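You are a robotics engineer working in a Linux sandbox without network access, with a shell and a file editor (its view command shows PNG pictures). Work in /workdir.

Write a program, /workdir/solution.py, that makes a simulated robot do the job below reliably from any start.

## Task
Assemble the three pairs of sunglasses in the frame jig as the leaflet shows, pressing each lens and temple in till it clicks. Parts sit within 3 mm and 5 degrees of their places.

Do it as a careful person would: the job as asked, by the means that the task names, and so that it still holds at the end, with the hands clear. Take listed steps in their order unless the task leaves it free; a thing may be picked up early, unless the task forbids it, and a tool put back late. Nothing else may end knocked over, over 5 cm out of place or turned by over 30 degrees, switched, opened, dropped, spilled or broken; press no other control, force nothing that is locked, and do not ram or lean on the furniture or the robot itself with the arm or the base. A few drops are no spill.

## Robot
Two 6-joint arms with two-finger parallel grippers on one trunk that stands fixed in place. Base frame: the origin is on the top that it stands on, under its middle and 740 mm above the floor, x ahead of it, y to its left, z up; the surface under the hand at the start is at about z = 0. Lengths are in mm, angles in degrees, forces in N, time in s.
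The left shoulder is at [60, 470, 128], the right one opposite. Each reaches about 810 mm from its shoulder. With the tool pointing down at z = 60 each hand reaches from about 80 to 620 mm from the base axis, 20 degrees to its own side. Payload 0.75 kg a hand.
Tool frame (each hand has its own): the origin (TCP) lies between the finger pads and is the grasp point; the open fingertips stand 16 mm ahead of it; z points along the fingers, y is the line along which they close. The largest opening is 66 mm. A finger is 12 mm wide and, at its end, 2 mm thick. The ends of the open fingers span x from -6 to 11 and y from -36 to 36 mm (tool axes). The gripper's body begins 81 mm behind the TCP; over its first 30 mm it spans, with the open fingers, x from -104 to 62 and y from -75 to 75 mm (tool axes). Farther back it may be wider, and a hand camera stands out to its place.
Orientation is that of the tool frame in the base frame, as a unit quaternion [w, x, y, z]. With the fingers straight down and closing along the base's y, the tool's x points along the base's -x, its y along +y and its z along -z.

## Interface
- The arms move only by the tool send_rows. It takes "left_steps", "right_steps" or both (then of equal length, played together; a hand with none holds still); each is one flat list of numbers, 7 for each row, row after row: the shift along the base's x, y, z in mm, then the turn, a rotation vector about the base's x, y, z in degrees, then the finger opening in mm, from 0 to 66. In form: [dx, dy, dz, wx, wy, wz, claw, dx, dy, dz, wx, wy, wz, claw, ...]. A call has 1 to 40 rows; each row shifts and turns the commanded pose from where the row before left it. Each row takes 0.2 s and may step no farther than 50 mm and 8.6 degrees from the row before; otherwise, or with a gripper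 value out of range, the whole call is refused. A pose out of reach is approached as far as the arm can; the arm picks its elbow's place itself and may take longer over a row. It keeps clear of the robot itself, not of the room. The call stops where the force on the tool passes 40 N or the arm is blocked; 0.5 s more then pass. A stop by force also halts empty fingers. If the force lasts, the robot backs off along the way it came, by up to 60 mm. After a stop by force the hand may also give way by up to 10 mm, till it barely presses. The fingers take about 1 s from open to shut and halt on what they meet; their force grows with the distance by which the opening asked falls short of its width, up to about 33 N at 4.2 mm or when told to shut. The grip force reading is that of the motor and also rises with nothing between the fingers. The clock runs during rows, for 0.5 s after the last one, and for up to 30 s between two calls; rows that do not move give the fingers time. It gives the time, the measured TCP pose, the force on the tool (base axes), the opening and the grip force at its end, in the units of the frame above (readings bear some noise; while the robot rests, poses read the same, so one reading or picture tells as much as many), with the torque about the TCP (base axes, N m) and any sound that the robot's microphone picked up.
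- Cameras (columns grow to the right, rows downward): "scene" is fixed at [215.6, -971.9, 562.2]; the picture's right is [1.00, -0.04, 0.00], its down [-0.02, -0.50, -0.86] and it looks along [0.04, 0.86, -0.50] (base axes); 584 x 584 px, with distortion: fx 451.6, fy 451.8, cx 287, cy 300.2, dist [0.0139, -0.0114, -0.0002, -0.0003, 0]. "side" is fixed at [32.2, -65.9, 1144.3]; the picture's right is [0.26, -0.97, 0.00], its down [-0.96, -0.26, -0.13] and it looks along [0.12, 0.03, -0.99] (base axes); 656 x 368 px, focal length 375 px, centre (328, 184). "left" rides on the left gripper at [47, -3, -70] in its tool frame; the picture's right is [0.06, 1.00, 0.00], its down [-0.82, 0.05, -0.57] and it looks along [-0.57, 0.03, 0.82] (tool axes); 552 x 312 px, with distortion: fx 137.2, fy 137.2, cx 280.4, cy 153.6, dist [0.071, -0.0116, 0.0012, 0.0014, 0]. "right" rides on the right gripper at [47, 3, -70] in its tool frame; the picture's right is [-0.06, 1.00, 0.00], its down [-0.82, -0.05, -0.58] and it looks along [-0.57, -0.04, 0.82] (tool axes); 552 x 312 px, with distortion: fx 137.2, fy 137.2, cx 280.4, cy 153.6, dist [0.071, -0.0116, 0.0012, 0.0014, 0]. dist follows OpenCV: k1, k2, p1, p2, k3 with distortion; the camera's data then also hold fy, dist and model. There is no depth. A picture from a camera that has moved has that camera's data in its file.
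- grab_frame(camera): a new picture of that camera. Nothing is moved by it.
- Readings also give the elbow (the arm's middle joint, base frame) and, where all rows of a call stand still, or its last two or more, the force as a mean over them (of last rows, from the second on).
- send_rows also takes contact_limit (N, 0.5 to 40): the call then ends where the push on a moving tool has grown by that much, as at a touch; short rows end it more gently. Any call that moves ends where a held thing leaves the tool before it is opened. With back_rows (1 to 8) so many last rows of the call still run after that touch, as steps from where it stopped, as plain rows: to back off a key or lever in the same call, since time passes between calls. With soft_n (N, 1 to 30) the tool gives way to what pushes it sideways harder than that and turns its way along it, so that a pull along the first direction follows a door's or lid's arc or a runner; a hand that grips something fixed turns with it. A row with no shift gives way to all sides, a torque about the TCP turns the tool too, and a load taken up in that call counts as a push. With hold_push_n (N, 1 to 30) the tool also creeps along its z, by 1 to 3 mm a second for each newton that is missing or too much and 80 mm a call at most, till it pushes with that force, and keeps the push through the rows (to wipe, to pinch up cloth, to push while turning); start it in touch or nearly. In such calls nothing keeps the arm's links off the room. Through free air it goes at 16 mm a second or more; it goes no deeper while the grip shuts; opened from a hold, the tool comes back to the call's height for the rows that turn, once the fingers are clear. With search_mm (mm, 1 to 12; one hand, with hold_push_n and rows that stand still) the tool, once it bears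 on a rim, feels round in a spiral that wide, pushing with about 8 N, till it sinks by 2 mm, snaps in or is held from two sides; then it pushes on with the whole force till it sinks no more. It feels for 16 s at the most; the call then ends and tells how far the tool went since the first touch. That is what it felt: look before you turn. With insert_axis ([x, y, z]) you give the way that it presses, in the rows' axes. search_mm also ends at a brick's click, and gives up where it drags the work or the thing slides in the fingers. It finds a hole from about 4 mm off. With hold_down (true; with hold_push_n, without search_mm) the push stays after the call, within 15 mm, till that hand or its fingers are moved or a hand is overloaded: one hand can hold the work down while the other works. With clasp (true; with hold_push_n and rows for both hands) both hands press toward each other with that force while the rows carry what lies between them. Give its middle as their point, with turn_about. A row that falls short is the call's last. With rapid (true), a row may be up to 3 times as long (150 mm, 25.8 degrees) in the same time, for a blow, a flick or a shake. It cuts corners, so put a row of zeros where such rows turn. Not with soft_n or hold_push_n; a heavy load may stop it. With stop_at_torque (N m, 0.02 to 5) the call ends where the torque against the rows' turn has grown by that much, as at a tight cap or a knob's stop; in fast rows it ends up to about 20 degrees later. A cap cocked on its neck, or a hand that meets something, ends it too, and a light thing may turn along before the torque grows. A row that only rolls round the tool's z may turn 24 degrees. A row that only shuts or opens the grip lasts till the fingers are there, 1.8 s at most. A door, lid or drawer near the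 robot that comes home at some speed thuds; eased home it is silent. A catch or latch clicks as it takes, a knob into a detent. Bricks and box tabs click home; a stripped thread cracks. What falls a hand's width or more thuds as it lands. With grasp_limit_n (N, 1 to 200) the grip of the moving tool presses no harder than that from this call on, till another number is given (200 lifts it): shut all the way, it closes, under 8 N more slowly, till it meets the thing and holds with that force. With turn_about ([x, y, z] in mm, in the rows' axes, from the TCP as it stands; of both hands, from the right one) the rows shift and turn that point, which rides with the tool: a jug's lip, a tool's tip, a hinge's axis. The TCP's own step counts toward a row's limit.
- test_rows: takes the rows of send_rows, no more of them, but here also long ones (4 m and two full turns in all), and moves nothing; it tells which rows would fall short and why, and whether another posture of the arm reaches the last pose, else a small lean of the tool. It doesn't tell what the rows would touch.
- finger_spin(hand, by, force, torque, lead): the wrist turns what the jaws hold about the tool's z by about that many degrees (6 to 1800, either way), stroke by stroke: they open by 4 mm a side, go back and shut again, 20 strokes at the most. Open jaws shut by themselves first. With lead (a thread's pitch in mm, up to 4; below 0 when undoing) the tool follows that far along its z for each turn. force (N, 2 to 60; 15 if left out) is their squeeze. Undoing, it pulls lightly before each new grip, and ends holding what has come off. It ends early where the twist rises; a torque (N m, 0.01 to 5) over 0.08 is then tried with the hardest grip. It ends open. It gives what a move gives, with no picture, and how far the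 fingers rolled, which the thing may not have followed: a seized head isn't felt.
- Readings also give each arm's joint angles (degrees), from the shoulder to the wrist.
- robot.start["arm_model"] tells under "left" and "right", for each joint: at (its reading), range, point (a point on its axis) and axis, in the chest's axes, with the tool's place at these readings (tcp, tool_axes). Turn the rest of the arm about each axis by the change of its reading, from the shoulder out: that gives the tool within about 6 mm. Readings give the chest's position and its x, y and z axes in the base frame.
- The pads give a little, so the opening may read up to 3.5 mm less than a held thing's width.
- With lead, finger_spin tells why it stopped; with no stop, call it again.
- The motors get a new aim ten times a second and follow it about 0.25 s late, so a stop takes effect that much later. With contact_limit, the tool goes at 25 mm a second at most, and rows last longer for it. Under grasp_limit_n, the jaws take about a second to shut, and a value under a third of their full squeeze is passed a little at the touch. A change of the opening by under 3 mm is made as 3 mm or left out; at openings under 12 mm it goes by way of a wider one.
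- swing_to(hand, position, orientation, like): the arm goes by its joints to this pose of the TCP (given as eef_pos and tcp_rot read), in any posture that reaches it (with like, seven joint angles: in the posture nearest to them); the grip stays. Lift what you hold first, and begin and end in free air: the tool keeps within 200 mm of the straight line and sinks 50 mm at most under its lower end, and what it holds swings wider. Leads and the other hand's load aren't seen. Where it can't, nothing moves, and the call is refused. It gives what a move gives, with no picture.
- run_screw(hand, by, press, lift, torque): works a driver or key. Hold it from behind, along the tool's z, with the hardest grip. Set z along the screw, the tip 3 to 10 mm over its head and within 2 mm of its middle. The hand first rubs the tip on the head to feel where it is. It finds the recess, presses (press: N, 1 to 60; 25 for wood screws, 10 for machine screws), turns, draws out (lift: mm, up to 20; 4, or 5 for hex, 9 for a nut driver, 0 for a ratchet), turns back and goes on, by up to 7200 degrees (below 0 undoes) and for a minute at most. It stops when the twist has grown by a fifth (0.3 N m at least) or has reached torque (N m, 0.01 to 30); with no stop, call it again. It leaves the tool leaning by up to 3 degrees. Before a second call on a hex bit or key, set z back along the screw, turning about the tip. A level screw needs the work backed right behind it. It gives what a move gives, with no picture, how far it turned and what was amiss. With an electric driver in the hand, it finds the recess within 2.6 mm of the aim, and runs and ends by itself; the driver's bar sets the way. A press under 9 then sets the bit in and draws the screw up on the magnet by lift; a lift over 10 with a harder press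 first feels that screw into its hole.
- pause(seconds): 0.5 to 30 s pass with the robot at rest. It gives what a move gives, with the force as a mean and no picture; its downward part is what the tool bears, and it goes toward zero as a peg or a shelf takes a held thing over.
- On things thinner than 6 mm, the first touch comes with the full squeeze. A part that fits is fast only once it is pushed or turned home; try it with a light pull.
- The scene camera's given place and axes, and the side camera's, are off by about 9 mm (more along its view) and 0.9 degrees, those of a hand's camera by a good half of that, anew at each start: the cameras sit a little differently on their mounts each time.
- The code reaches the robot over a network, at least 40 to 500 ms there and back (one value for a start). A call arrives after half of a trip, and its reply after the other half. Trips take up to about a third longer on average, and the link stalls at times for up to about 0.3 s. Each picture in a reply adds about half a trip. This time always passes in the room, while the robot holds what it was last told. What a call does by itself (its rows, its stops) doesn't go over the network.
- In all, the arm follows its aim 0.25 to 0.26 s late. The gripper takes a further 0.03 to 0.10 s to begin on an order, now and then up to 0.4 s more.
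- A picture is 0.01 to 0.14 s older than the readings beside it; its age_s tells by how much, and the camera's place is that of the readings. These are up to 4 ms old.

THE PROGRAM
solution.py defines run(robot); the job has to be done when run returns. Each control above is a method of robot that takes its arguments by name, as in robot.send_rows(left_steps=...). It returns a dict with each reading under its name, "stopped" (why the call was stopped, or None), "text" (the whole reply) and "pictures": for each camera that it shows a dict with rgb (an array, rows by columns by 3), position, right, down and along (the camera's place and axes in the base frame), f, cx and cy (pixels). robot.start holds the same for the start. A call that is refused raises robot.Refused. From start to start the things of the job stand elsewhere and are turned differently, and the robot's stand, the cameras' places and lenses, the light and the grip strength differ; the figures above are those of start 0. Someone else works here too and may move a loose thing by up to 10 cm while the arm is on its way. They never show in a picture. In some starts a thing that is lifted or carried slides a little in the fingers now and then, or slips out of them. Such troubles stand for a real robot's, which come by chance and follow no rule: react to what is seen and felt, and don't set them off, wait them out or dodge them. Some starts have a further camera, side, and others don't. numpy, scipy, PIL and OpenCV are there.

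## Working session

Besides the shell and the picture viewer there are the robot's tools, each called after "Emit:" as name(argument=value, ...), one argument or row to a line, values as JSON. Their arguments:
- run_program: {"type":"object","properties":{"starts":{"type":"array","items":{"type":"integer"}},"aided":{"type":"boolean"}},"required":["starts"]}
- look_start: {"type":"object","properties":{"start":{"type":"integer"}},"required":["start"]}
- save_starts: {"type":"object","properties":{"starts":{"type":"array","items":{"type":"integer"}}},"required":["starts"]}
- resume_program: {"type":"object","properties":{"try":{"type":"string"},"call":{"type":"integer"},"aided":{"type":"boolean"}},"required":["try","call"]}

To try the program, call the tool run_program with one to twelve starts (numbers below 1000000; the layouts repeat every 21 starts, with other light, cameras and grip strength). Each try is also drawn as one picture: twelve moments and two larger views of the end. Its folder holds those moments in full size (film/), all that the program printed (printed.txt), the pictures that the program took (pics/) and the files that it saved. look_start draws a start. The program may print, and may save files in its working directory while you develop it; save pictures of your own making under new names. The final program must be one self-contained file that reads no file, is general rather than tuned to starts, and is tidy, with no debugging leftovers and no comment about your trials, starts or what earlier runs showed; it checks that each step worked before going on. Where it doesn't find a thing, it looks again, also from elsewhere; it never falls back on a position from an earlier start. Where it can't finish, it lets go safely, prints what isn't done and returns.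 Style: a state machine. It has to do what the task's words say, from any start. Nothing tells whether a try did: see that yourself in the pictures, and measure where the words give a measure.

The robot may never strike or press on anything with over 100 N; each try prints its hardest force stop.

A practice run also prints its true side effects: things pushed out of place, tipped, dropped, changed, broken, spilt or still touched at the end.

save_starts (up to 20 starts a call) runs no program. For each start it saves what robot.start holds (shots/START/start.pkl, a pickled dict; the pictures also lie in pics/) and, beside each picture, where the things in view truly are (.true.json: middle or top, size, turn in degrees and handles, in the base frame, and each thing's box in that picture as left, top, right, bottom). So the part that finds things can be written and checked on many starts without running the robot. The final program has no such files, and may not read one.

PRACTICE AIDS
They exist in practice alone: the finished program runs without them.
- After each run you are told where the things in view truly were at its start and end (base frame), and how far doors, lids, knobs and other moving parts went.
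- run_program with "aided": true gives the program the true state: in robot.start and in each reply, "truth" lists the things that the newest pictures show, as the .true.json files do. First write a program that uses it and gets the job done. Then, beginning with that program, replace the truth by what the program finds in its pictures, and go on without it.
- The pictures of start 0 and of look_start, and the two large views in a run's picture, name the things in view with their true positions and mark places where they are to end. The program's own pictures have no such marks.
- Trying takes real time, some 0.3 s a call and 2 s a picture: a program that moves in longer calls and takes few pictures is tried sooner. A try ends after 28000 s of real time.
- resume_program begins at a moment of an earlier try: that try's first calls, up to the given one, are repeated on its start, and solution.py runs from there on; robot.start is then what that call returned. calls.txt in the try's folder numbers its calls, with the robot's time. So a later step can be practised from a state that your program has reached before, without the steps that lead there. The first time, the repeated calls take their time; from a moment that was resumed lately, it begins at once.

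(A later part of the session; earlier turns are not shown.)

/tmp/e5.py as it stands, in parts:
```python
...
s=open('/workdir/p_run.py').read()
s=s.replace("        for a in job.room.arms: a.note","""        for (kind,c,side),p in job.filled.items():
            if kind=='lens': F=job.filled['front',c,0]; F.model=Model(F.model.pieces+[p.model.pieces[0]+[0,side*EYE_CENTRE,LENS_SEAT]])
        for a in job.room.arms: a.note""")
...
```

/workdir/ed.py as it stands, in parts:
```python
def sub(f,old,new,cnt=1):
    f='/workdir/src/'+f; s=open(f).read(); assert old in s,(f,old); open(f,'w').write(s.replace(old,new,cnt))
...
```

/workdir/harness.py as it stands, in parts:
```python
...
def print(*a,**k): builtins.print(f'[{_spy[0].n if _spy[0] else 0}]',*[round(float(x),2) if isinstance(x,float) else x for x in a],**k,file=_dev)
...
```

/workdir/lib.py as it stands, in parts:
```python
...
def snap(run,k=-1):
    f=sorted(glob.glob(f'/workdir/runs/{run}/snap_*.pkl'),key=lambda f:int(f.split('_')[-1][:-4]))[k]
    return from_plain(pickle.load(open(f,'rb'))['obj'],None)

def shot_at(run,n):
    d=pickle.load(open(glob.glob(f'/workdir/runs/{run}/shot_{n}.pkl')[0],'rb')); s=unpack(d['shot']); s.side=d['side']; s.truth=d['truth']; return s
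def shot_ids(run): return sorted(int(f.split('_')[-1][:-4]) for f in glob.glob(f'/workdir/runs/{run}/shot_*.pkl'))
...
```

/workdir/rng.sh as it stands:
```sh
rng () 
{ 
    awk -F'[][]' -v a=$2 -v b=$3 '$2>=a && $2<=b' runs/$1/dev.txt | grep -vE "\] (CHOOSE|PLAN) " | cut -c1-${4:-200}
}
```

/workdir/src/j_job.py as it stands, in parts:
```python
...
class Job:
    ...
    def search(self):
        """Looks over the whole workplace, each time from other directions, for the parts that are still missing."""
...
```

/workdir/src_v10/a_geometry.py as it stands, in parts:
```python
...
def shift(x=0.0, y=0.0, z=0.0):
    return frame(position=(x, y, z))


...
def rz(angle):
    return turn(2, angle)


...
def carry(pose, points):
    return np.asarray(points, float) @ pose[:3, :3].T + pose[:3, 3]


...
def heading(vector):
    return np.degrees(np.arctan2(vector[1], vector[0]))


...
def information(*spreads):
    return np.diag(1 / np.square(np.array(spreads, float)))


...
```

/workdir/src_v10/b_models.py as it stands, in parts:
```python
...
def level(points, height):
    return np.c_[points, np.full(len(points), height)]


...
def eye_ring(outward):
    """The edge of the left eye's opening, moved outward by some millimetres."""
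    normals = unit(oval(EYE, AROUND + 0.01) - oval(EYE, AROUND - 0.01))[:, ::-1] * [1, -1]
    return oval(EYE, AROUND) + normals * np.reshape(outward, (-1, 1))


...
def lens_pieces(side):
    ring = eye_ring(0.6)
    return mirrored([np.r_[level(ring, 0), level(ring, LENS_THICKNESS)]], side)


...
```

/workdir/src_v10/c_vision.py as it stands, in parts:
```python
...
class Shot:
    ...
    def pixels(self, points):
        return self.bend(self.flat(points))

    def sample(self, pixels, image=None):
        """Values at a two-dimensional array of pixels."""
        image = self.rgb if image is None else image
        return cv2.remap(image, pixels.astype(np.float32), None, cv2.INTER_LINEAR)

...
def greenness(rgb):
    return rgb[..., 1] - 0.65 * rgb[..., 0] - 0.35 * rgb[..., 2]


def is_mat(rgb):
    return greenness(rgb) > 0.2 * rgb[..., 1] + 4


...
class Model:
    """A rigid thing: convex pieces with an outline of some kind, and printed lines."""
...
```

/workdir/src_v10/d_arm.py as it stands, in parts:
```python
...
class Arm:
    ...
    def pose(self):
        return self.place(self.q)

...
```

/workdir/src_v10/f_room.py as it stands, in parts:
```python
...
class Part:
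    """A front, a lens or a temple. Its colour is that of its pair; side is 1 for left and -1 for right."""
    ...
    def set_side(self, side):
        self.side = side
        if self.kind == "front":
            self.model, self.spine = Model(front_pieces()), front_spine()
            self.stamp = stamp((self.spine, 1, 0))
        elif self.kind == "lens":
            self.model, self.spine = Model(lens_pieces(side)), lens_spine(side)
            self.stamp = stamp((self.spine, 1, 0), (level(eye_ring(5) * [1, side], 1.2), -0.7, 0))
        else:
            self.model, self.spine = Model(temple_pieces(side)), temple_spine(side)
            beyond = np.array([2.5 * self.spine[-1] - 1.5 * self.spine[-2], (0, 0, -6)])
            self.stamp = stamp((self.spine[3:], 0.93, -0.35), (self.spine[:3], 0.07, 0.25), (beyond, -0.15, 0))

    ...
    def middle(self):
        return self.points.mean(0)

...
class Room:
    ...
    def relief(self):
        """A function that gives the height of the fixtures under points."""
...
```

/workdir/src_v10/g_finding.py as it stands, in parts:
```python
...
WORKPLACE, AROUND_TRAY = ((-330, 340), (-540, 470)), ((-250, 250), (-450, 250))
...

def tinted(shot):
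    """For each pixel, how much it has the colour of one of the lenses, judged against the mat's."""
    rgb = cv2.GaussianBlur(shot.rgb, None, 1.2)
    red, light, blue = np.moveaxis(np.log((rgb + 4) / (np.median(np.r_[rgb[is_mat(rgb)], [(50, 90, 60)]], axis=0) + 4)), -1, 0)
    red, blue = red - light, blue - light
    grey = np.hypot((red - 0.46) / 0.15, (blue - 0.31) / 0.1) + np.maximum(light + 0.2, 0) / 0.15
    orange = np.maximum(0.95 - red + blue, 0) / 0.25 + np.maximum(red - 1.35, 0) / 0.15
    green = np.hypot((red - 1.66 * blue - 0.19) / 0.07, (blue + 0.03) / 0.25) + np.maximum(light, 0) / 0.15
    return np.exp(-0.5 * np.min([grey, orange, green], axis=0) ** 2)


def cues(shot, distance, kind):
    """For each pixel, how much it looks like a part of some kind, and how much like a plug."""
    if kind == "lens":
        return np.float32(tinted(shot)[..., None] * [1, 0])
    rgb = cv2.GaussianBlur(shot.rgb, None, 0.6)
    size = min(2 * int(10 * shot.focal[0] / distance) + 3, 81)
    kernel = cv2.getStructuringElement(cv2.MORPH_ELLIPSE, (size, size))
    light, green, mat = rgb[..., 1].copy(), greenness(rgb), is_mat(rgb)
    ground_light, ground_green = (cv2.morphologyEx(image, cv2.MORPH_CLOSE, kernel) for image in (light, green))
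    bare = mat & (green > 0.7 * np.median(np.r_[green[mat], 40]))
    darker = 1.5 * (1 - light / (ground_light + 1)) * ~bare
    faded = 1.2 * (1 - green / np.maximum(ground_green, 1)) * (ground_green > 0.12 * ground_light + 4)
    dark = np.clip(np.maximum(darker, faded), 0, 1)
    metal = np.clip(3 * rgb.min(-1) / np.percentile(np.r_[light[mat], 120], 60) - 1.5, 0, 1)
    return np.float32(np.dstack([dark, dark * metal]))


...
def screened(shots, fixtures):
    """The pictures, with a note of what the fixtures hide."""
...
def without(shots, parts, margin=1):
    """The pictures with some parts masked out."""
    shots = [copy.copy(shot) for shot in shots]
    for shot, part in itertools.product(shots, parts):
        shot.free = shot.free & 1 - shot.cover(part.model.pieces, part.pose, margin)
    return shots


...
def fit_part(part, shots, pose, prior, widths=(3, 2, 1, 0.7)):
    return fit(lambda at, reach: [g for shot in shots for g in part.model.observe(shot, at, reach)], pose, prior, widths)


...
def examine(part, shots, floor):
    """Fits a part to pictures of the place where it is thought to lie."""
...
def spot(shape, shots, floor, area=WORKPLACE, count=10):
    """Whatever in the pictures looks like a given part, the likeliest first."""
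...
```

View /workdir/v/a.png

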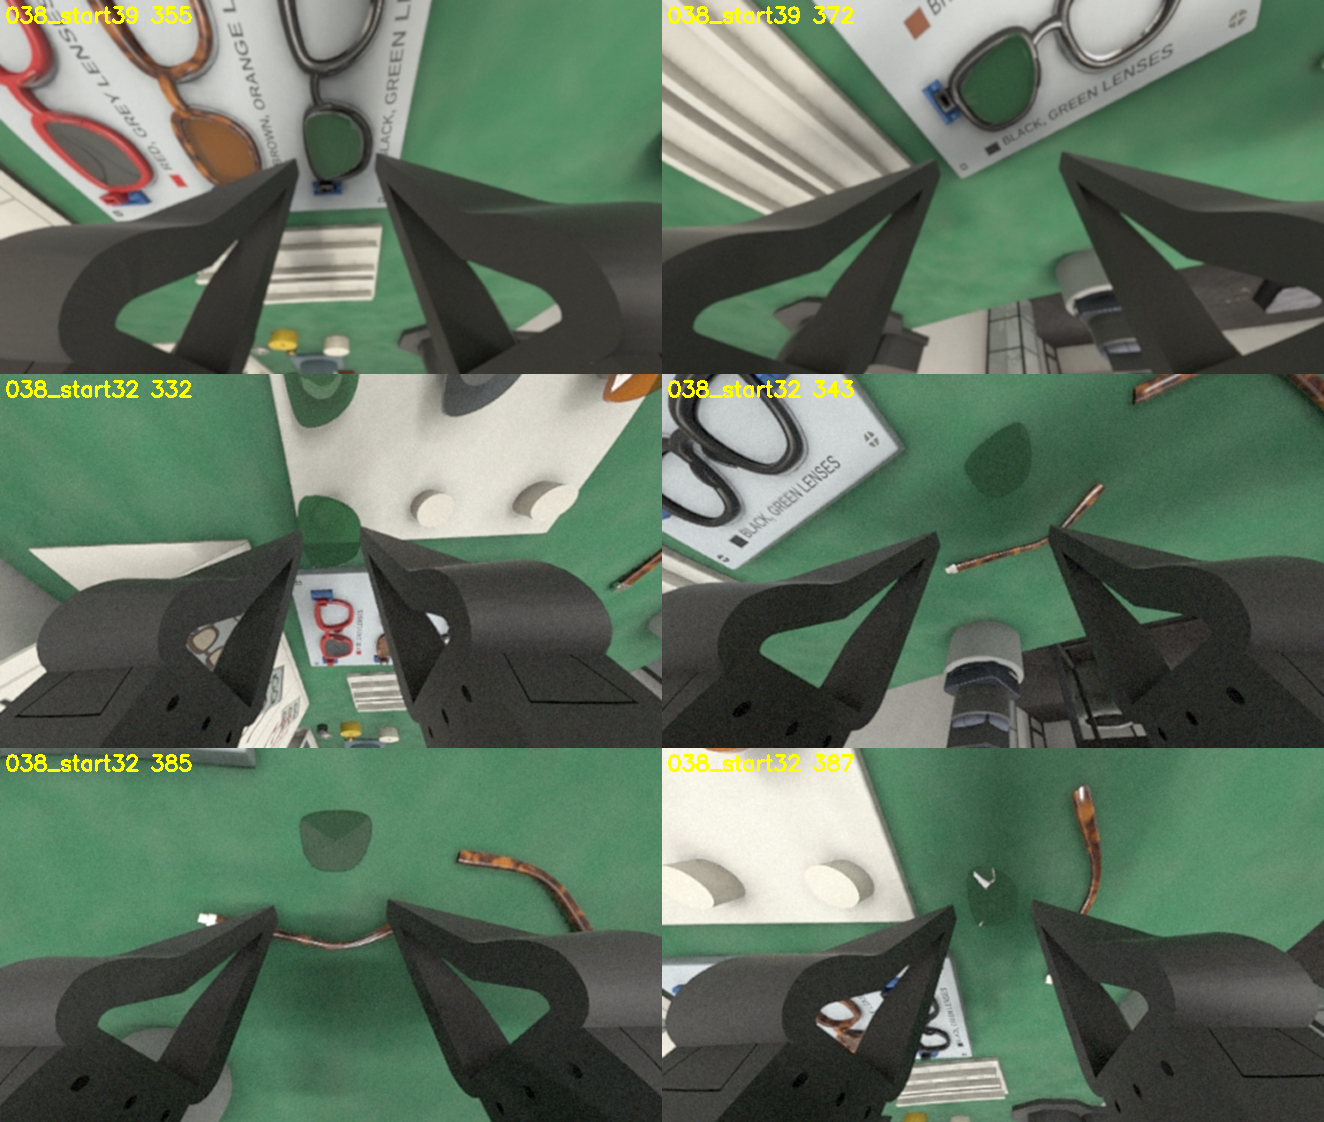

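```bash
cd /workdir && . ./rng.sh; sed -n 85,139p src/a_geometry.py; rng 038_start22 226 262 170| grep -E "for the|hover|down|shut|inspect|instead|SETB"; echo; rng 038_start34 465 560 170| grep -E "for the|hover|down|shut|inspect|instead|SETB"; echo;  rng 038_start21 640 700 170| grep -E "for the|hover|down|shut|inspect|instead|SETB|in hand|spotted"
```

```text
    return np.diag(1 / np.square(np.array(spreads, float)))


# ---------------------------------------------------------------- arm kinematics

UPPER_ARM, ELBOW_OFFSET, FOREARM, HAND = 300.0, 59.6, 300.0, 199.85
JOINT_LOW = np.array([-170, -98, 34, -165, 12, -168.0])
JOINT_HIGH = np.array([170, 66, 170, 165, 121, 168.0])
DOWN = ry(180)
FLANGE = ry(90)


def links(shoulder, q):
    """Frames at the elbow, the wrist and the tool."""
    elbow = frame(position=shoulder) @ rz(q[0]) @ ry(q[1]) @ shift(ELBOW_OFFSET, 0, UPPER_ARM)
    wrist = elbow @ ry(q[2] - 90) @ shift(FOREARM) @ rx(q[3]) @ ry(q[4]) @ rx(q[5])
    return elbow, wrist, wrist @ shift(HAND) @ FLANGE


def forward(shoulder, q):
    return links(shoulder, q)[2]


def backward(shoulder, pose):
    """Joint angles for a tool pose, elbow up and wrist bent down; None out of reach."""
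    wrist = pose[:3, 3] - HAND * pose[:3, 2] - shoulder
    upper, span = np.hypot(UPPER_ARM, ELBOW_OFFSET), norm(wrist)
    if not 20 < span < upper + FOREARM:
        return None
    crank = np.degrees(np.arctan2(ELBOW_OFFSET, UPPER_ARM))
    at_shoulder = np.degrees(np.arccos((upper**2 + span**2 - FOREARM**2) / (2 * upper * span)))
    at_elbow = np.degrees(np.arccos((upper**2 + FOREARM**2 - span**2) / (2 * upper * FOREARM)))
    q1 = heading(wrist)
    q2 = heading([wrist[2], norm(wrist[:2])]) - at_shoulder - crank
    q3 = 180 - at_elbow + crank
    m = (rz(q1) @ ry(q2 + q3 - 90))[:3, :3].T @ pose[:3, :3] @ FLANGE[:3, :3].T
    q5 = np.degrees(np.arccos(np.clip(m[0, 0], -1, 1)))
    return np.array([q1, q2, q3, heading([-m[2, 0], m[1, 0]]), q5, heading([m[0, 2], m[0, 1]])])


def jacobian(shoulder, q):
    """Shift (mm) and turn (degrees) of the tool for a degree of each joint."""
    pose = forward(shoulder, q)
    return np.array([difference(forward(shoulder, q + 0.001 * step), pose) for step in np.eye(6)]).T / 0.001


def between(start, goal, count):
    """Poses evenly spaced on the straight way, the goal included."""
    step = difference(goal, start)
    return [nudged(start, step * k / count) for k in range(1, count + 1)]


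def steps_needed(start, goal, length, angle):
    step = difference(goal, start)
    return int(np.ceil(max(norm(step[:3]) / length, norm(step[3:]) / angle, 1e-6)))
[229]    inspect brown front -1 [225, 227, 229] 0.71 [ 0.06  0.34 14.8 ] moved 1.4
[229]    for the black pair's front : assemble black front -1 [-152.77   74.45    2.46] left cost 1.56 open 58.0 [-0.4  41.54 16.82] [-0.   -0.21 -0.98] []
[233]    hover 233 0.97 271 [ 0.59 -0.24 -0.39 -0.28  0.85  0.06]
[235]    down [0.75 0.21 9.92] -1.22
[236]    shut 0.0
[239] SETBACK the fingers did not get hold of a front ['  File "solution.py", line 1709, in run', '    state = state()']
[247]    inspect black front -1 [243, 245, 247] 0.87 [-164.82   74.32    2.05] moved 13.04
[247]    for the black pair's front : assemble black front -1 [-164.82   74.32    2.05] right cost 0.0 open 58.0 [ -0.4 -30.9  16.9] [ 0.  0. -1.] []
[251]    hover 251 0.95 263 [-0.36 -3.46 -0.91 -0.39  0.28 -0.22]
[253]    down [-0.44 -0.63  0.86] -2.14
[254]    shut 46.0

[469]    for the red pair's left temple : assemble red temple 1 [ -37.04 -422.68    3.53] right cost 0.4 open 22.16 [ -0.   -14.47  44.92] [ 0.    0.92 -0.39] []
[471]    hover 471 0.82 113 [ 0.45  0.1  -0.49 -0.24 -0.77 -0.37]
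[473]    down [ 0.07 -0.75  0.54] -0.54
[474]    shut 13.1
[477] SETBACK the fingers did not get hold of a temple ['  File "solution.py", line 1709, in run', '    state = state()']
[487]    inspect red temple 1 [481, 483, 485, 487] 0.71 [ -39.14 -425.72    2.83] moved 5.54
[527]    inspect None temple -1 [521, 523, 525, 527] 0.69 [   5.57 -439.54    2.14] moved 2.95
[527]    for the red pair's left temple : set aside red temple -1 [ -39.14 -425.72    2.83] right cost 11.04 open 21.26 [ -0.   -14.47  58.6 ] [0. 1. 0.] ['red temple 1']
[529]    hover 529 0.94 69 [ 0.01  0.32  0.51  0.29 -0.07  0.04]
[531]    down [-0.68 -0.38 -1.28] 2.36
[532]    shut 13.3
[535] SETBACK the fingers did not get hold of a temple ['  File "solution.py", line 1709, in run', '    state = state()']
[545]    inspect red temple -1 [539, 541, 543, 545] 0.72 [ -42.18 -428.71    4.84] moved 5.75
[545]    for the red pair's left temple : set aside red temple -1 [ -42.18 -428.71    4.84] right cost 3.04 open 22.16 [ -0.   -14.93  38.6 ] [0. 1. 0.] []
[547]    hover 547 0.94 92 [-0.04 -0.69  0.34 -0.17 -0.44 -0.47]
[554]    down [0.17 0.1  0.44] 5.01
[555]    shut 0.0
[558] SETBACK the fingers did not get hold of a temple ['  File "solution.py", line 1709, in run', '    state = state()']

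[645]    for the brown pair's left temple : assemble brown temple 1 [ 228.79 -319.86    3.32] right cost 0.0 open 22.16 [ -0.   -13.7   46.57] [ 0.    0.87 -0.5 ] []
[650]    hover 650 0.98 145 [-0.1   1.16  0.42 -0.37  0.26  0.32]
[652]    down [-0.44 -0.05 -0.69] 1.62
[653]    shut 6.5
[654] SETBACK the right arm was stopped on its way ['    self.drive(aims + aims[-1:])', '    ~~~~~~~~~~^^^^^^^^^^^^^^^^^^']
[665]    inspect brown temple 1 [659, 661, 663, 665] 1.09 [ 234.99 -318.56    3.35] moved 22.35
[665]    for the brown pair's left temple : assemble brown temple 1 [ 234.99 -318.56    3.35] right cost 0.0 open 22.16 [ -0.   -13.7   46.57] [ 0.    0.87 -0.5 ] []
[667]    hover 667 0.98 135 [-0.76  0.85  0.37 -0.34  0.41  0.53]
[671]    down [-0.84  0.03 -0.88] 1.82
[672]    shut 6.5
[674]    in hand 674 1.0 0.99 114 6.5 [ 0.03 -0.45  0.9   0.64 -0.68 -0.06]
[677]    in hand 677 0.9 0.9 116 6.5 [ 0.03  0.19 -0.54  0.03  0.36  0.26]
[686]    in hand 686 0.92 0.93 119 6.5 [-0.54 -0.12  1.04  0.13 -1.13 -0.08]
[698]    in hand 698 0.92 0.91 116 6.5 [-0.66 -0.05  1.56  0.25 -1.11  0.14]
```

```bash
cd /workdir && cat > plug.py <<'EOF'
import sys,re,glob
for d in sorted(glob.glob(f'runs/{sys.argv[1]}')):
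    print('==',d); cur=''; go=False
    for l in open(d+'/dev.txt'):
        go|='   over' in l
        if not go or not re.match(r'\[\d+\]',l): continue
        n=re.match(r'\[(\d+)\]',l).group(1)
        v=re.findall(r'\[([-\d\. ]+)\]',l)
        f=lambda s,k=3:'('+','.join('%.1f'%float(x) for x in s.split()[:k])+')'
        if 'DONE' in l or 'SETBACK' in l: print(cur,'=>',l.split(']',1)[1][:36].strip()); cur=''
        elif '   over' in l:
            if cur: print(cur)
            cur=n+' '; k=0; o=f(v[1],6)
            x=list(map(float,v[1].split()))
            if (x[0]**2+x[1]**2)**.5>2.5 or (x[3]**2+x[4]**2)**.5>2.5 or abs(x[5])>4: cur+='o'+o
        elif '   mouth' in l: cur+='m'+f(v[1])
        elif '   in [' in l: cur+=' i'+f(v[1])
        elif '   F ' in l:
            k+=1
            if k==2 or 'True' in l: cur+=' F'+l.split()[2]+f(v[1])
EOF
python plug.py 038_start39
```

```text
== runs/038_start39
655 o(0.0,-3.2,-6.2,-1.4,0.1,0.5)
664 m(-0.2,-0.3,1.1) i(0.4,0.2,-0.9) i(0.8,0.8,-0.8) i(0.9,1.1,-0.8) F6(0.4,0.5,-4.6) F15(0.2,0.3,-5.7) => DONE the red pair's left temple
720 m(0.3,0.4,-1.3) i(0.1,-0.3,2.2) i(0.1,-0.2,2.1) i(0.1,-0.1,2.1) F6(-0.1,-1.3,-0.7)
742 m(0.2,0.1,-0.5) i(-0.2,-0.4,1.7) i(1.1,-1.0,1.5) i(1.1,-1.0,1.4) F6(0.9,-1.4,-0.8)
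762 m(-0.2,-0.3,-1.2) i(0.6,0.1,2.9) i(0.8,0.1,2.4) i(-0.6,-1.1,0.3) F6(-0.8,-1.1,-0.4)
787 m(0.1,0.2,0.2) i(-0.1,-1.0,-0.9) i(0.2,-0.6,-1.4) i(0.4,-0.7,-3.5) F6(0.8,-0.2,-4.7) F12(0.7,-1.4,-5.3) => DONE the brown pair's left temple
826 m(-1.2,-1.2,-0.1)
839 m(-0.2,0.2,-0.1) i(-0.3,-0.2,0.5) i(-0.3,-0.3,-0.8) i(-0.2,-0.1,-2.1) F6(0.1,-0.1,-4.4) F15(0.1,-1.2,-5.7) => DONE the black pair's left temple
902 o(-0.1,-3.0,-5.9,-1.2,0.2,-1.4)
915 m(0.6,-1.1,-0.3)
929 m(1.8,0.5,-0.3)
942 m(0.1,-0.4,1.5) i(1.4,1.0,-0.4) i(2.5,1.6,-0.5) i(2.6,2.3,-0.2) F6(2.4,3.2,-0.5)
962 o(1.9,2.5,-6.8,2.7,-0.7,2.2)
975 m(0.2,0.1,0.6) i(0.6,0.6,-0.3) i(0.7,0.8,-0.4) i(0.8,1.3,-0.3) F6(0.9,1.8,-0.7)
995 m(0.4,-0.7,1.7) i(-1.2,-0.2,-2.7) F6(0.1,0.1,-4.6) F15(0.4,-0.6,-5.0) => DONE the red pair's right temple
1031 m(0.5,-0.1,-0.6) i(-0.6,0.0,1.0) i(-0.1,0.3,1.2) i(0.2,0.0,0.1) F6(1.1,0.3,-0.0)
1057 m(0.1,0.5,1.0) i(-0.5,-1.0,-1.6) i(0.2,-0.7,-3.6) F6(0.8,-0.0,-4.0) F12(0.7,-0.3,-5.3) => DONE the brown pair's right temple
1096 o(2.0,0.5,-6.5,0.5,-1.3,-4.9)
1106 m(1.1,0.5,0.6)
1129 m(0.7,0.6,-0.0)
1148 m(-1.0,0.6,-1.3)
1166 m(-0.3,0.3,-0.4) i(-0.0,-1.0,-0.0) i(-1.4,-1.2,-0.8) i(-1.3,-1.1,-0.8) F6(-0.9,-1.6,-1.3)
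1186 m(0.1,-0.1,-0.7) i(0.6,-0.2,1.4) i(0.8,0.8,0.7) i(0.0,0.1,-0.5) F6(-1.2,-2.1,-4.0) F15(0.7,-3.5,-5.6) => DONE the black pair's right temple
```

```bash
cd /workdir && sed -n '/^def is_mat/,/^class Model/p' src/c_vision.py; cat mk.py; sed -n 1,60p p_head.py 2>/dev/null | head -5; ls *.py | tr '\n' ' '
```

```text
def is_mat(rgb):
    return greenness(rgb) > 0.2 * rgb[..., 1] + 4


# ---------------------------------------------------------------- fitting models to pictures

def outline_edges(shot, pieces, corners, spacing):
    """Places on the outline of a union of convex pieces: two corners each and the first one's share."""
    flat = (np.clip(shot.flat(corners), -4, 4) * shot.focal).astype(np.float32)
    low = flat.min(0) - 3
    canvas = np.zeros(np.ceil(2 * (flat.max(0) + 3 - low))[::-1].astype(int), np.uint8)
    starts, ends, first = [], [], 0
    for piece in pieces:
        hull = first + cv2.convexHull(flat[first:first + len(piece)], returnPoints=False)[:, 0]
        cv2.fillConvexPoly(canvas, np.rint(32 * (flat[hull] - low)).astype(np.int32), 1, shift=4)
        starts.append(hull)
        ends.append(np.roll(hull, -1))
        first += len(piece)
    starts, ends = np.concatenate(starts), np.concatenate(ends)
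    marks = np.cumsum(norm(flat[ends] - flat[starts])) / spacing
    places = np.arange(0.5, marks[-1])
    edge = np.searchsorted(marks, places)
    share = ((marks[edge] - places) / np.diff(marks, prepend=0)[edge])[:, None]
    a, b = starts[edge], ends[edge]
    along = unit(flat[b] - flat[a])
    beside = share * flat[a] + (1 - share) * flat[b] + 1.3 * along[:, ::-1] * [1, -1]
    column, row = np.rint(2 * (beside - low)).astype(int).T
    keep = (canvas[row, column] == 0) & (np.abs(flat[np.c_[a, b]]).max((1, 2)) < 3.9 * shot.focal[0])
    return a[keep], b[keep], share[keep]


def silhouette(shot, pieces, pose, spacing=3.0):
    """Points on the outline of a union of convex pieces, with tangents that run clockwise."""
    corners = carry(pose, np.concatenate(pieces))
    a, b, share = outline_edges(shot, pieces, corners, spacing)
    return share * corners[a] + (1 - share) * corners[b], unit(corners[b] - corners[a])


def search_lines(shot, points, tangents, kind, reach):
    """Candidate edges on short lines across an outline: their offsets (pixels) and strengths.

    Kinds: a "dark" thing on any ground, a "pale" thing on the mat, a thin printed "line".
    """
    pixels = shot.pixels(points)
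    slopes = np.stack([shot.pixels(points + 0.1 * axis) - pixels for axis in np.eye(3)], -1) * 10
    along = unit(np.einsum("nij,nj->ni", slopes, tangents))
    across = along[:, ::-1] * [1, -1]
    keep = shot.sees(pixels + 2 * across, points[:, 2]) & shot.sees(pixels - 2 * across, points[:, 2])
    points, pixels, slopes, along, across = (a[keep] for a in (points, pixels, slopes, along, across))
    if len(points) == 0:
        return None
    offsets = np.arange(-reach - 3, reach + 3.1, 0.5)
    lines = pixels[:, None] + offsets[:, None] * across[:, None]
    colours = sum(shot.sample(lines + side * along[:, None]) for side in (-1, 0, 1)) / 3
    colours = cv2.GaussianBlur(colours, (7, 1), 1.0)
    light = colours[..., 1]
    if kind == "line":
        flanks = np.minimum(light[:, :-8], light[:, 8:])
        signal = (light[:, :-8] + light[:, 8:] - 2 * light[:, 4:-4]) / (flanks + 20) / 0.06
        signal = signal * (flanks > light[:, 4:-4]) * ~is_mat(colours[:, 4:-4])
    else:
        green, on_mat = greenness(colours), is_mat(colours[:, 8:])
        signal = (green[:, 5:-3] - green[:, 3:-5]) / (0.12 * np.maximum(green[:, 8:], 0) + 1.5) * on_mat
        if kind == "dark":
            signal += (light[:, 5:-3] - light[:, 3:-5]) / (0.1 * light[:, 8:] + 3) * ~on_mat
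    before, middle, after = signal[:, :-2], signal[:, 1:-1], signal[:, 2:]
    peak = (middle > before) & (middle >= after) & (middle > 0.4) & shot.sees(lines[:, 5:-5], points[:, 2:])
    fine = 0.25 * (after - before) / np.maximum(2 * middle - before - after, 1e-6)
    strength = np.where(peak, middle**2 / (middle**2 + 1), 0)
    return points, np.einsum("ni,nij->nj", across, slopes), offsets[5:-5] + peak * fine, strength


class Model:
"""mk.py: dev build of solution.py; 'final' = sources only, dev lines stripped"""
import sys,glob,re
src='\n\n'.join(open(f).read() for f in sorted(glob.glob('/workdir/src/*.py')))
if sys.argv[1:]==['final']:
    src=''.join(l for l in src.splitlines(True) if not l.rstrip().endswith('# dev')); src=re.sub(r'\n{4,}','\n\n\n',src)
else:
    for f in ['harness.py','p_plain.py']+(sys.argv[1:] or ['p_run.py']): src+='\n\n'+open('/workdir/'+f).read()
compile(src,'solution.py','exec'); open('/workdir/solution.py','w').write(src)
ba.py dev.py dry.py ed.py fing1.py fing2.py fing3.py fing4.py geo.py harness.py hook.py jig3.py jigmap.py jigmap2.py kin1.py lib.py m_front.py m_lens.py m_temple.py m_temple2.py mk.py p1.py p10.py p2.py p3.py p4.py p5.py p6.py p7.py p8.py p9.py p_common.py p_exp.py p_ins.py p_plain.py p_run.py plug.py solution.py t1.py t10.py t11.py t12.py t13.py t14.py t15.py t16.py t17.py t18.py t19.py t2.py t20.py t21.py t22.py t23.py t24.py t25.py t26.py t27.py t28.py t29.py t3.py t30.py t31.py t32.py t33.py t34.py t35.py t36.py t37.py t38.py t39.py t4.py t40.py t41.py t42.py t43.py t44.py t45.py t46.py t47.py t48.py t49.py t5.py t50.py t51.py t52.py t53.py t54.py t55.py t56.py t57.py t6.py t60.py t61.py t7.py t8.py t9.py util.py 
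```

```bash
cd /workdir && cat > /tmp/e7.py <<'EOF'
import sys; sys.path.insert(0,'/workdir')
from ed import *
sub('c_vision.py','''    else:
        green, on_mat = greenness(colours), is_mat(colours[:, 8:])
        signal = (green[:, 5:-3] - green[:, 3:-5]) / (0.12 * np.maximum(green[:, 8:], 0) + 1.5) * on_mat
        if kind == "dark":
''','''    else:
        green, on_mat = greenness(colours), is_mat(colours[:, 8:])
        signal = (green[:, 5:-3] - green[:, 3:-5]) / (0.12 * np.maximum(green[:, 8:], 0) + 1.5) * on_mat
        if kind == "tinted":
            signal = np.maximum(signal, (green[:, 7:-1] - green[:, 1:-7]) / (KT * np.maximum(green[:, 8:], 0) + 1.5) * on_mat)
        if kind != "pale":
''')
sub('c_vision.py','''Kinds: a "dark" thing on any ground, a''','''Kinds: a "dark" or a faintly "tinted" thing on any ground, a''')
sub('f_room.py','Model(lens_pieces(side)), lens_spine','Model(lens_pieces(side), "tinted"), lens_spine')
EOF
python /tmp/e7.py; cat > t62.py <<'EOF'
from lib import *
import lib
run='038_start32'; ids=[343,345,379,381,383,385,387,391,393,409,411,413,415,417]
S=[shot_at(run,n) for n in ids]
P=Part('lens',shift(-162.5,-149.5,0),1)
for KT in (10,.2,.12,.08):
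    lib.KT=KT; out=[];bl=[]
    for s in S:
        f=fit_part(P,[s],P.pose,information(2,2,.5,.5,.5,3)); out.append(f.score)
        bl.append(np.mean([fit_part(P,[s],shift(*d)@P.pose,information(2,2,.5,.5,.5,3)).score for d in ((-45,10),(0,55),(-40,50))]))
    print(KT,np.round(out,2),'blank',np.round(np.mean(bl),2),np.round(np.max(bl),2))
print([round(float(s.sample(s.pixels(P.points)[None],tinted(s)).mean()),2) for s in S])
for s in S:
    c=s.sample(s.pixels(P.points)[None])[0]; o=s.sample(s.pixels(carry(P.pose,level(eye_ring(6),0)))[None])[0]; m=np.median(s.rgb[is_mat(s.rgb)],axis=0)
    print(np.median(c,0).round(),np.median(o,0).round(),m.round(),np.log(np.median(c,0)/np.median(o,0)).round(2))
EOF
head -6 lib.py; python t62.py
```

```text
import os,glob,pickle,time
os.environ.setdefault('OMP_NUM_THREADS','1'); os.environ.setdefault('OPENBLAS_NUM_THREADS','1')
_here=os.environ.get('SRC','/workdir/src')
for _f in sorted(glob.glob(_here+'/*.py')): exec(compile(open(_f).read(),_f,'exec'))
np.set_printoptions(precision=2,suppress=True,linewidth=200)
cv2.setNumThreads(1)
10 [0.44 0.7  0.42 0.67 0.57 0.9  0.33 0.46 0.65 0.41 0.67 0.74 0.62 0.23] blank 0.11 0.19
0.2 [0.71 0.82 0.63 0.82 0.8  0.99 0.59 0.7  0.77 0.72 0.85 0.92 0.83 0.52] blank 0.12 0.18
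0.12 [0.82 0.86 0.75 0.87 0.89 0.99 0.72 0.8  0.83 0.83 0.89 0.97 0.9  0.68] blank 0.18 0.27
0.08 [0.88 0.88 0.79 0.89 0.9  1.   0.77 0.85 0.82 0.87 0.89 0.98 0.93 0.75] blank 0.25 0.34
[0.35, 0.41, 0.61, 0.41, 0.64, 0.7, 0.34, 0.38, 0.52, 0.31, 0.46, 0.81, 0.55, 0.32]
[25. 50. 31.] [39. 74. 49.] [46. 84. 58.] [-0.45 -0.4  -0.47]
[35. 60. 40.] [ 58. 108.  74.] [ 64. 111.  78.] [-0.51 -0.58 -0.62]
[27. 54. 33.] [45. 85. 58.] [ 54. 103.  70.] [-0.53 -0.46 -0.57]
[28. 52. 33.] [48. 88. 60.] [52. 93. 64.] [-0.53 -0.52 -0.59]
[36. 59. 39.] [40. 76. 52.] [50. 89. 62.] [-0.1  -0.26 -0.28]
[51. 72. 53.] [ 61. 112.  76.] [ 59. 109.  74.] [-0.17 -0.45 -0.36]
[27. 52. 33.] [34. 69. 46.] [ 57. 103.  71.] [-0.22 -0.29 -0.35]
[24. 48. 29.] [37. 72. 47.] [45. 81. 56.] [-0.44 -0.42 -0.47]
[34. 58. 39.] [ 56. 102.  71.] [ 60. 105.  74.] [-0.49 -0.56 -0.6 ]
[27. 54. 33.] [42. 80. 54.] [49. 87. 61.] [-0.47 -0.4  -0.49]
[32. 57. 37.] [ 55. 100.  68.] [ 58. 102.  72.] [-0.54 -0.57 -0.62]
[34. 60. 38.] [ 53. 101.  69.] [ 56. 102.  71.] [-0.45 -0.52 -0.59]
[28. 52. 33.] [42. 81. 56.] [48. 89. 61.] [-0.4  -0.45 -0.53]
[26. 49. 31.] [35. 67. 45.] [54. 98. 68.] [-0.32 -0.32 -0.37]
```

```bash
cd /workdir && cat > /tmp/e8.py <<'EOF'
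import sys; sys.path.insert(0,'/workdir')
from ed import *
sub('c_vision.py','KT *','0.13 *')
sub('g_finding.py','''    if kind == "lens":
        return np.float32(tinted(shot)[..., None] * [1, 0])
    rgb = cv2.GaussianBlur(shot.rgb, None, 0.6)
''','''    rgb = cv2.GaussianBlur(shot.rgb, None, 1.2 if kind == "lens" else 0.6)
    if kind == "lens":
        size = min(2 * int(26 * shot.focal[0] / distance) + 3, 91)
        light = rgb[..., 1] * is_mat(rgb)
        shaded = (1 - light / (cv2.morphologyEx(light, cv2.MORPH_CLOSE, np.ones((size, size))) + 1)) * is_mat(rgb)
        return np.float32(np.maximum(tinted(rgb), np.clip(4 * shaded - 0.4, 0, 0.85))[..., None] * [1, 0])
''')
sub('g_finding.py','''def tinted(shot):''','''def tinted(rgb):''')
sub('g_finding.py','''    rgb = cv2.GaussianBlur(shot.rgb, None, 1.2)
    red, light''','''    red, light''')
EOF
python /tmp/e8.py; cat > t63.py <<'EOF'
from lib import *
run='038_start32'; fs=sorted(int(f.split('_')[-1][:-4]) for f in glob.glob(f'runs/{run}/snap_*.pkl')); job=snap(run,fs.index(345)); room=job.room; floor=room.relief()
others=[p for p in room.parts]
for p in others: p.set_side(p.side)
for ids in ([343,345],[379,381],[383,385],[391,393],[409,411],[413,415]):
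    S=without(screened([shot_at(run,n) for n in ids],room.fixtures),others); P=Part('lens',shift(-160,-146,0)@rz(4),1); examine(P,S,floor)
    r=spot(P,S,floor,[(m-170,m+170) for m in P.middle[:2]],4)
    print(ids,round(P.quality,2),P.pose[:3,3],round(heading(P.pose[:3,0]),1),'rivals',[(round(x.quality,2),*x.middle.round().tolist()) for x in r[:3]])
S=without(screened([shot_at(run,n) for n in shot_ids(run) if 347<=n<=375],room.fixtures),others)
print([(round(x.quality,2),*x.middle.round().tolist()) for x in spot(Part('lens',None,1),S,floor,AROUND_TRAY)[:4]])
EOF
python t63.py
```

```text
Traceback (most recent call last):
  File "/workdir/t63.py", line 2, in <module>
    run='038_start32'; fs=sorted(int(f.split('_')[-1][:-4]) for f in glob.glob(f'runs/{run}/snap_*.pkl')); job=snap(run,fs.index(345)); room=job.room; floor=room.relief()
                                                                                                                        ~~~~~~~~^^^^^
ValueError: 345 is not in list
```

```bash
cd /workdir && cat >> lib.py <<'EOF'
def snap_at(run,n):
    fs=sorted(int(f.split('_')[-1][:-4]) for f in glob.glob(f'/workdir/runs/{run}/snap_*.pkl')); job=snap(run,max(i for i,k in enumerate(fs) if k<=n))
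    for p in job.room.parts: p.set_side(p.side)
    return job
EOF
sed -i '2s/.*/run="038_start32"; job=snap_at(run,345); room=job.room; floor=room.relief(); room.parts=[p for p in room.parts if not (p.kind=="lens" and p.middle[0]<-140)]/' t63.py; python t63.py
```

```text
[343, 345] 0.58 [-161.84 -150.13    0.51] 2.5 rivals [(0.59, -162.0, -150.0, 2.0), (np.float64(0.39), -91.0, -115.0, 17.0), (0.18, -312.0, -44.0, 4.0)]
[379, 381] 0.57 [-162.42 -150.31    0.76] 1.5 rivals [(0.57, -163.0, -150.0, 2.0), (0.22, -303.0, -19.0, 8.0), (0.16, -323.0, -37.0, 1.0)]
[383, 385] 0.66 [-162.39 -150.48    0.92] 2.1 rivals [(0.66, -163.0, -150.0, 2.0), (0.06, -263.0, -148.0, 1.0), (0.03, -142.0, -80.0, 1.0)]
[391, 393] 0.58 [-162.02 -150.25   -0.16] 2.2 rivals [(0.57, -162.0, -150.0, 1.0), (0.52, -90.0, -114.0, 16.0), (0.18, -310.0, -21.0, 3.0)]
[409, 411] 0.6 [-162.01 -149.78    0.79] 1.8 rivals [(0.6, -162.0, -149.0, 2.0), (0.55, -91.0, -113.0, 15.0), (np.float64(0.4), -88.0, -122.0, 21.0)]
[413, 415] 0.69 [-162.23 -149.27    0.28] 2.4 rivals [(0.68, -162.0, -149.0, 1.0), (0.16, -24.0, -295.0, 1.0), (0.15, -68.0, -286.0, 28.0)]
[(0.65, -161.0, -148.0, 2.0), (0.19, -237.0, -366.0, 17.0), (0.15, -240.0, -425.0, -1.0), (0.08, 230.0, -79.0, 15.0)]
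```

```bash
cd /workdir && cat > t64.py <<'EOF'
from lib import *
import re,sys
names={'red':'grey','brown':'orange','black':'green'}
for d in sorted(glob.glob('runs/'+sys.argv[1])):
    run=d.split('/')[1]; ids=shot_ids(run); row=None
    for l in open(d+'/dev.txt'):
        m=re.search(r"for the (\w+) pair's (left|right) lens",l)
        if m: c,sd=m.groups(); hands=[]
        if '   in hand' in l and 'c' in dir(): hands.append(float(l.split('] ')[-1].split('[')[-1].split()[2]))
        if '   laid' in l: row=f"{run[4:]} {c} {sd} laid {np.array(l.split('[')[-1].strip(' ]\n').split(),float)[:3].round(1)} dz {hands[:2]}"
        m=re.match(r'\[(\d+)\] PRESS',l)
        if m and row:
            s=shot_at(run,min(i for i in ids if i>int(m.group(1)))); T={t['name']:t for t in s.truth}
            L=T.get(f'{names[c]} {sd}-hand lens'); F=T.get(f'{c} sunglass front')
            if L and F: row+=f" -> {np.subtract(L['centre'],F['centre'])-[-.6,34.6*(1 if sd=='left' else -1),0]} yaw {L['yaw']-F['yaw']} tilt {L['tilt']}"
        if row and ('   F ' in l and 'True' in l): print(row,'F',l.split()[2]); row=None
        if row and 'SETBACK' in l: print(row,'FAIL'); row=None
EOF
python t64.py '03[78]*' | sed 's/  */ /g'
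```

```text
start15 red left laid [-0.2 -0.2 2.8] dz [-0.13, 0.04] -> [-0.4 0.4 -1. ] yaw 1.0 tilt 0 F 12
start15 brown left laid [0.1 0.3 3.4] dz [-0.65, 0.1] -> [-0.4 0.4 -1. ] yaw 0.0 tilt 0 F 16
start15 black left laid [0.2 0.1 3.1] dz [-0.25, 0.84] -> [-1.4 0.4 -1. ] yaw 0.0 tilt 0 F 12
start15 red right laid [-0.4 0.4 1.5] dz [0.46, -0.36] -> [-0.4 -0.4 -1. ] yaw 0.0 tilt 0 F 12
start15 brown right laid [-0.1 -0. 2.2] dz [-0.03, 0.85] -> [-0.4 -0.4 -1. ] yaw 0.0 tilt 0 F 16
start15 black right laid [ 0. -0.1 2.2] dz [0.01, 0.29] -> [-0.4 -0.4 -1. ] yaw 0.0 tilt 0 F 12
start7 red left laid [0.2 0.3 2. ] dz [0.72, -0.43] -> [-0.4 0.4 -1. ] yaw 0.0 tilt 0 F 16
start7 brown left laid [0. 0.2 3.4] dz [0.77, 0.1] -> [-0.4 0.4 -1. ] yaw 1.0 tilt 0 F 8
start7 black left laid [ 0.3 -0.2 2.1] dz [-0.11, 0.79] -> [-0.4 0.4 -1. ] yaw 0.0 tilt 0 F 16
start7 red right laid [-0.1 -0.3 0.7] dz [1.0, -0.2] -> [-0.4 -0.4 -1. ] yaw 1.0 tilt 0 F 16
start7 brown right laid [-0.5 -0.2 2.3] dz [-0.67, 0.25] -> [ 0.6 -0.4 -1. ] yaw 0.0 tilt 0 F 12
start7 black right laid [0.2 0.4 4. ] dz [-0.51, 0.04] -> [-0.4 0.6 -1. ] yaw 1.0 tilt 0 F 12
start21 red left laid [-0.4 -0.4 3.4] dz [0.1, -0.3] -> [-0.4 0.4 -1. ] yaw 0.0 tilt 0 F 20
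start21 brown left laid [ 0.1 -0.1 3. ] dz [-0.43, 0.26] -> [-0.4 0.4 -1. ] yaw 0.0 tilt 0 F 12
start21 black left laid [-0.1 -0.2 2. ] dz [-0.81, 0.47] -> [-0.4 0.4 -1. ] yaw -1.0 tilt 0 F 12
start21 red right laid [0.4 0.3 3.4] dz [0.08, -0.03] -> [-0.4 -0.4 -1. ] yaw 0.0 tilt 0 F 12
start21 brown right laid [-0.3 -0.1 1.6] dz [-0.78, 0.46] -> [-0.4 -0.4 -1. ] yaw 0.0 tilt 0 F 8
start21 black right laid [ 0.2 -0.3 3.3] dz [-1.16, 0.62] -> [-0.4 0.6 -1. ] yaw 0.0 tilt 0 F 12
start22 red left laid [0.4 0.3 3.1] dz [0.48, 0.52] -> [-0.4 0.4 -1. ] yaw 0.0 tilt 0 F 12
start22 brown left laid [-0. 0.4 3.1] dz [0.27, 0.03] -> [-0.4 0.4 -1. ] yaw 0.0 tilt 0 F 12
start22 black left laid [-0.2 -0.5 4.4] dz [-0.32, -0.02] -> [-0.4 0.4 -1. ] yaw 0.0 tilt 0 F 12
start22 red right laid [ 0.2 -0.2 3.2] dz [-0.53, 0.17] -> [-0.4 -0.4 -1. ] yaw -1.0 tilt 0 F 16
start22 brown right laid [0.3 0.4 5.7] dz [-0.63, 0.49] -> [-0.4 0.6 -1. ] yaw 0.0 tilt 0 F 16
start22 black right laid [-0.1 -0.2 2.7] dz [-0.36, 0.26] -> [-0.4 -0.4 -1. ] yaw -1.0 tilt 0 F 16
start27 red left laid [-0.5 0.1 3.6] dz [0.93, -0.24] -> [-0.4 0.4 -1. ] yaw -1.0 tilt 0 F 16
start32 red left laid [-0.5 -0. 2.7] dz [0.91, -0.43] -> [-0.4 0.4 -1. ] yaw 0.0 tilt 0 F 12
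start32 brown left laid [-0.2 -0.3 2.1] dz [0.2, 0.05] -> [-0.4 0.4 -1. ] yaw 0.0 tilt 0 F 16
start32 black left laid [-0.3 -0.2 2.3] dz [-0.37, 0.91] -> [-0.4 0.4 -1. ] yaw 0.0 tilt 0 F 12
start32 red right laid [0.4 0.5 2. ] dz [0.53, 0.74] -> [-0.4 0.6 -1. ] yaw 0.0 tilt 0 F 16
start32 brown right laid [-0.1 -0.4 3. ] dz [-0.49, 0.42] -> [-0.4 0.6 -1. ] yaw 0.0 tilt 0 F 16
start32 black right laid [-0.2 -0.2 3.7] dz [-1.36, 0.71] -> [-0.4 0.6 -1. ] yaw -1.0 tilt 0 F 12
start34 red left laid [-0.1 -0.2 2.5] dz [0.56, 0.84] -> [-0.4 0.4 -1. ] yaw 0.0 tilt 0 F 8
start34 brown left laid [-0.1 -0.4 3.1] dz [-0.35, -0.01] -> [-0.4 0.4 -1. ] yaw 0.0 tilt 0 F 8
start34 black left laid [-0.2 -0.6 1.6] dz [-0.68, 0.33] -> [-0.4 0.4 -1. ] yaw -1.0 tilt 0 F 16
start34 red right laid [-0.2 0. 1.2] dz [0.31, 0.53] -> [-0.4 -0.4 -1. ] yaw 0.0 tilt 0 F 8
start34 brown right laid [0.3 0.4 5.4] dz [-0.98, 0.69] -> [ 0.6 -0.4 -1. ] yaw 0.0 tilt 0 F 16
start34 black right laid [ 0.2 -0.2 4. ] dz [-1.9, 0.55] -> [-0.4 -0.4 -1. ] yaw 0.0 tilt 0 F 8
start39 red left laid [0.1 0.3 2.3] dz [0.71, 0.19] -> [-0.4 0.4 -1. ] yaw -1.0 tilt 0 F 24
start39 brown left laid [0.5 0.3 4.1] dz [0.0, 0.56] -> [-0.4 0.4 -1. ] yaw 0.0 tilt 0 F 16
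start39 black left laid [ 0.4 -0.5 3.4] dz [-1.45, 1.18] -> [ 2.6 -1.6 -1. ] yaw 8.0 tilt 11 FAIL
start39 red right laid [-0.2 0. 1.8] dz [0.6, 0.43] -> [-0.4 0.6 -1. ] yaw -1.0 tilt 0 F 8
start39 brown right laid [0.1 0. 7. ] dz [-0.13, 0.7] -> [-0.4 -0.4 -1. ] yaw 0.0 tilt 0 F 16
start39 black right laid [0.3 0.6 4.1] dz [-0.77, 0.62] -> [-0.4 -0.4 -1. ] yaw -1.0 tilt 0 F 12
```

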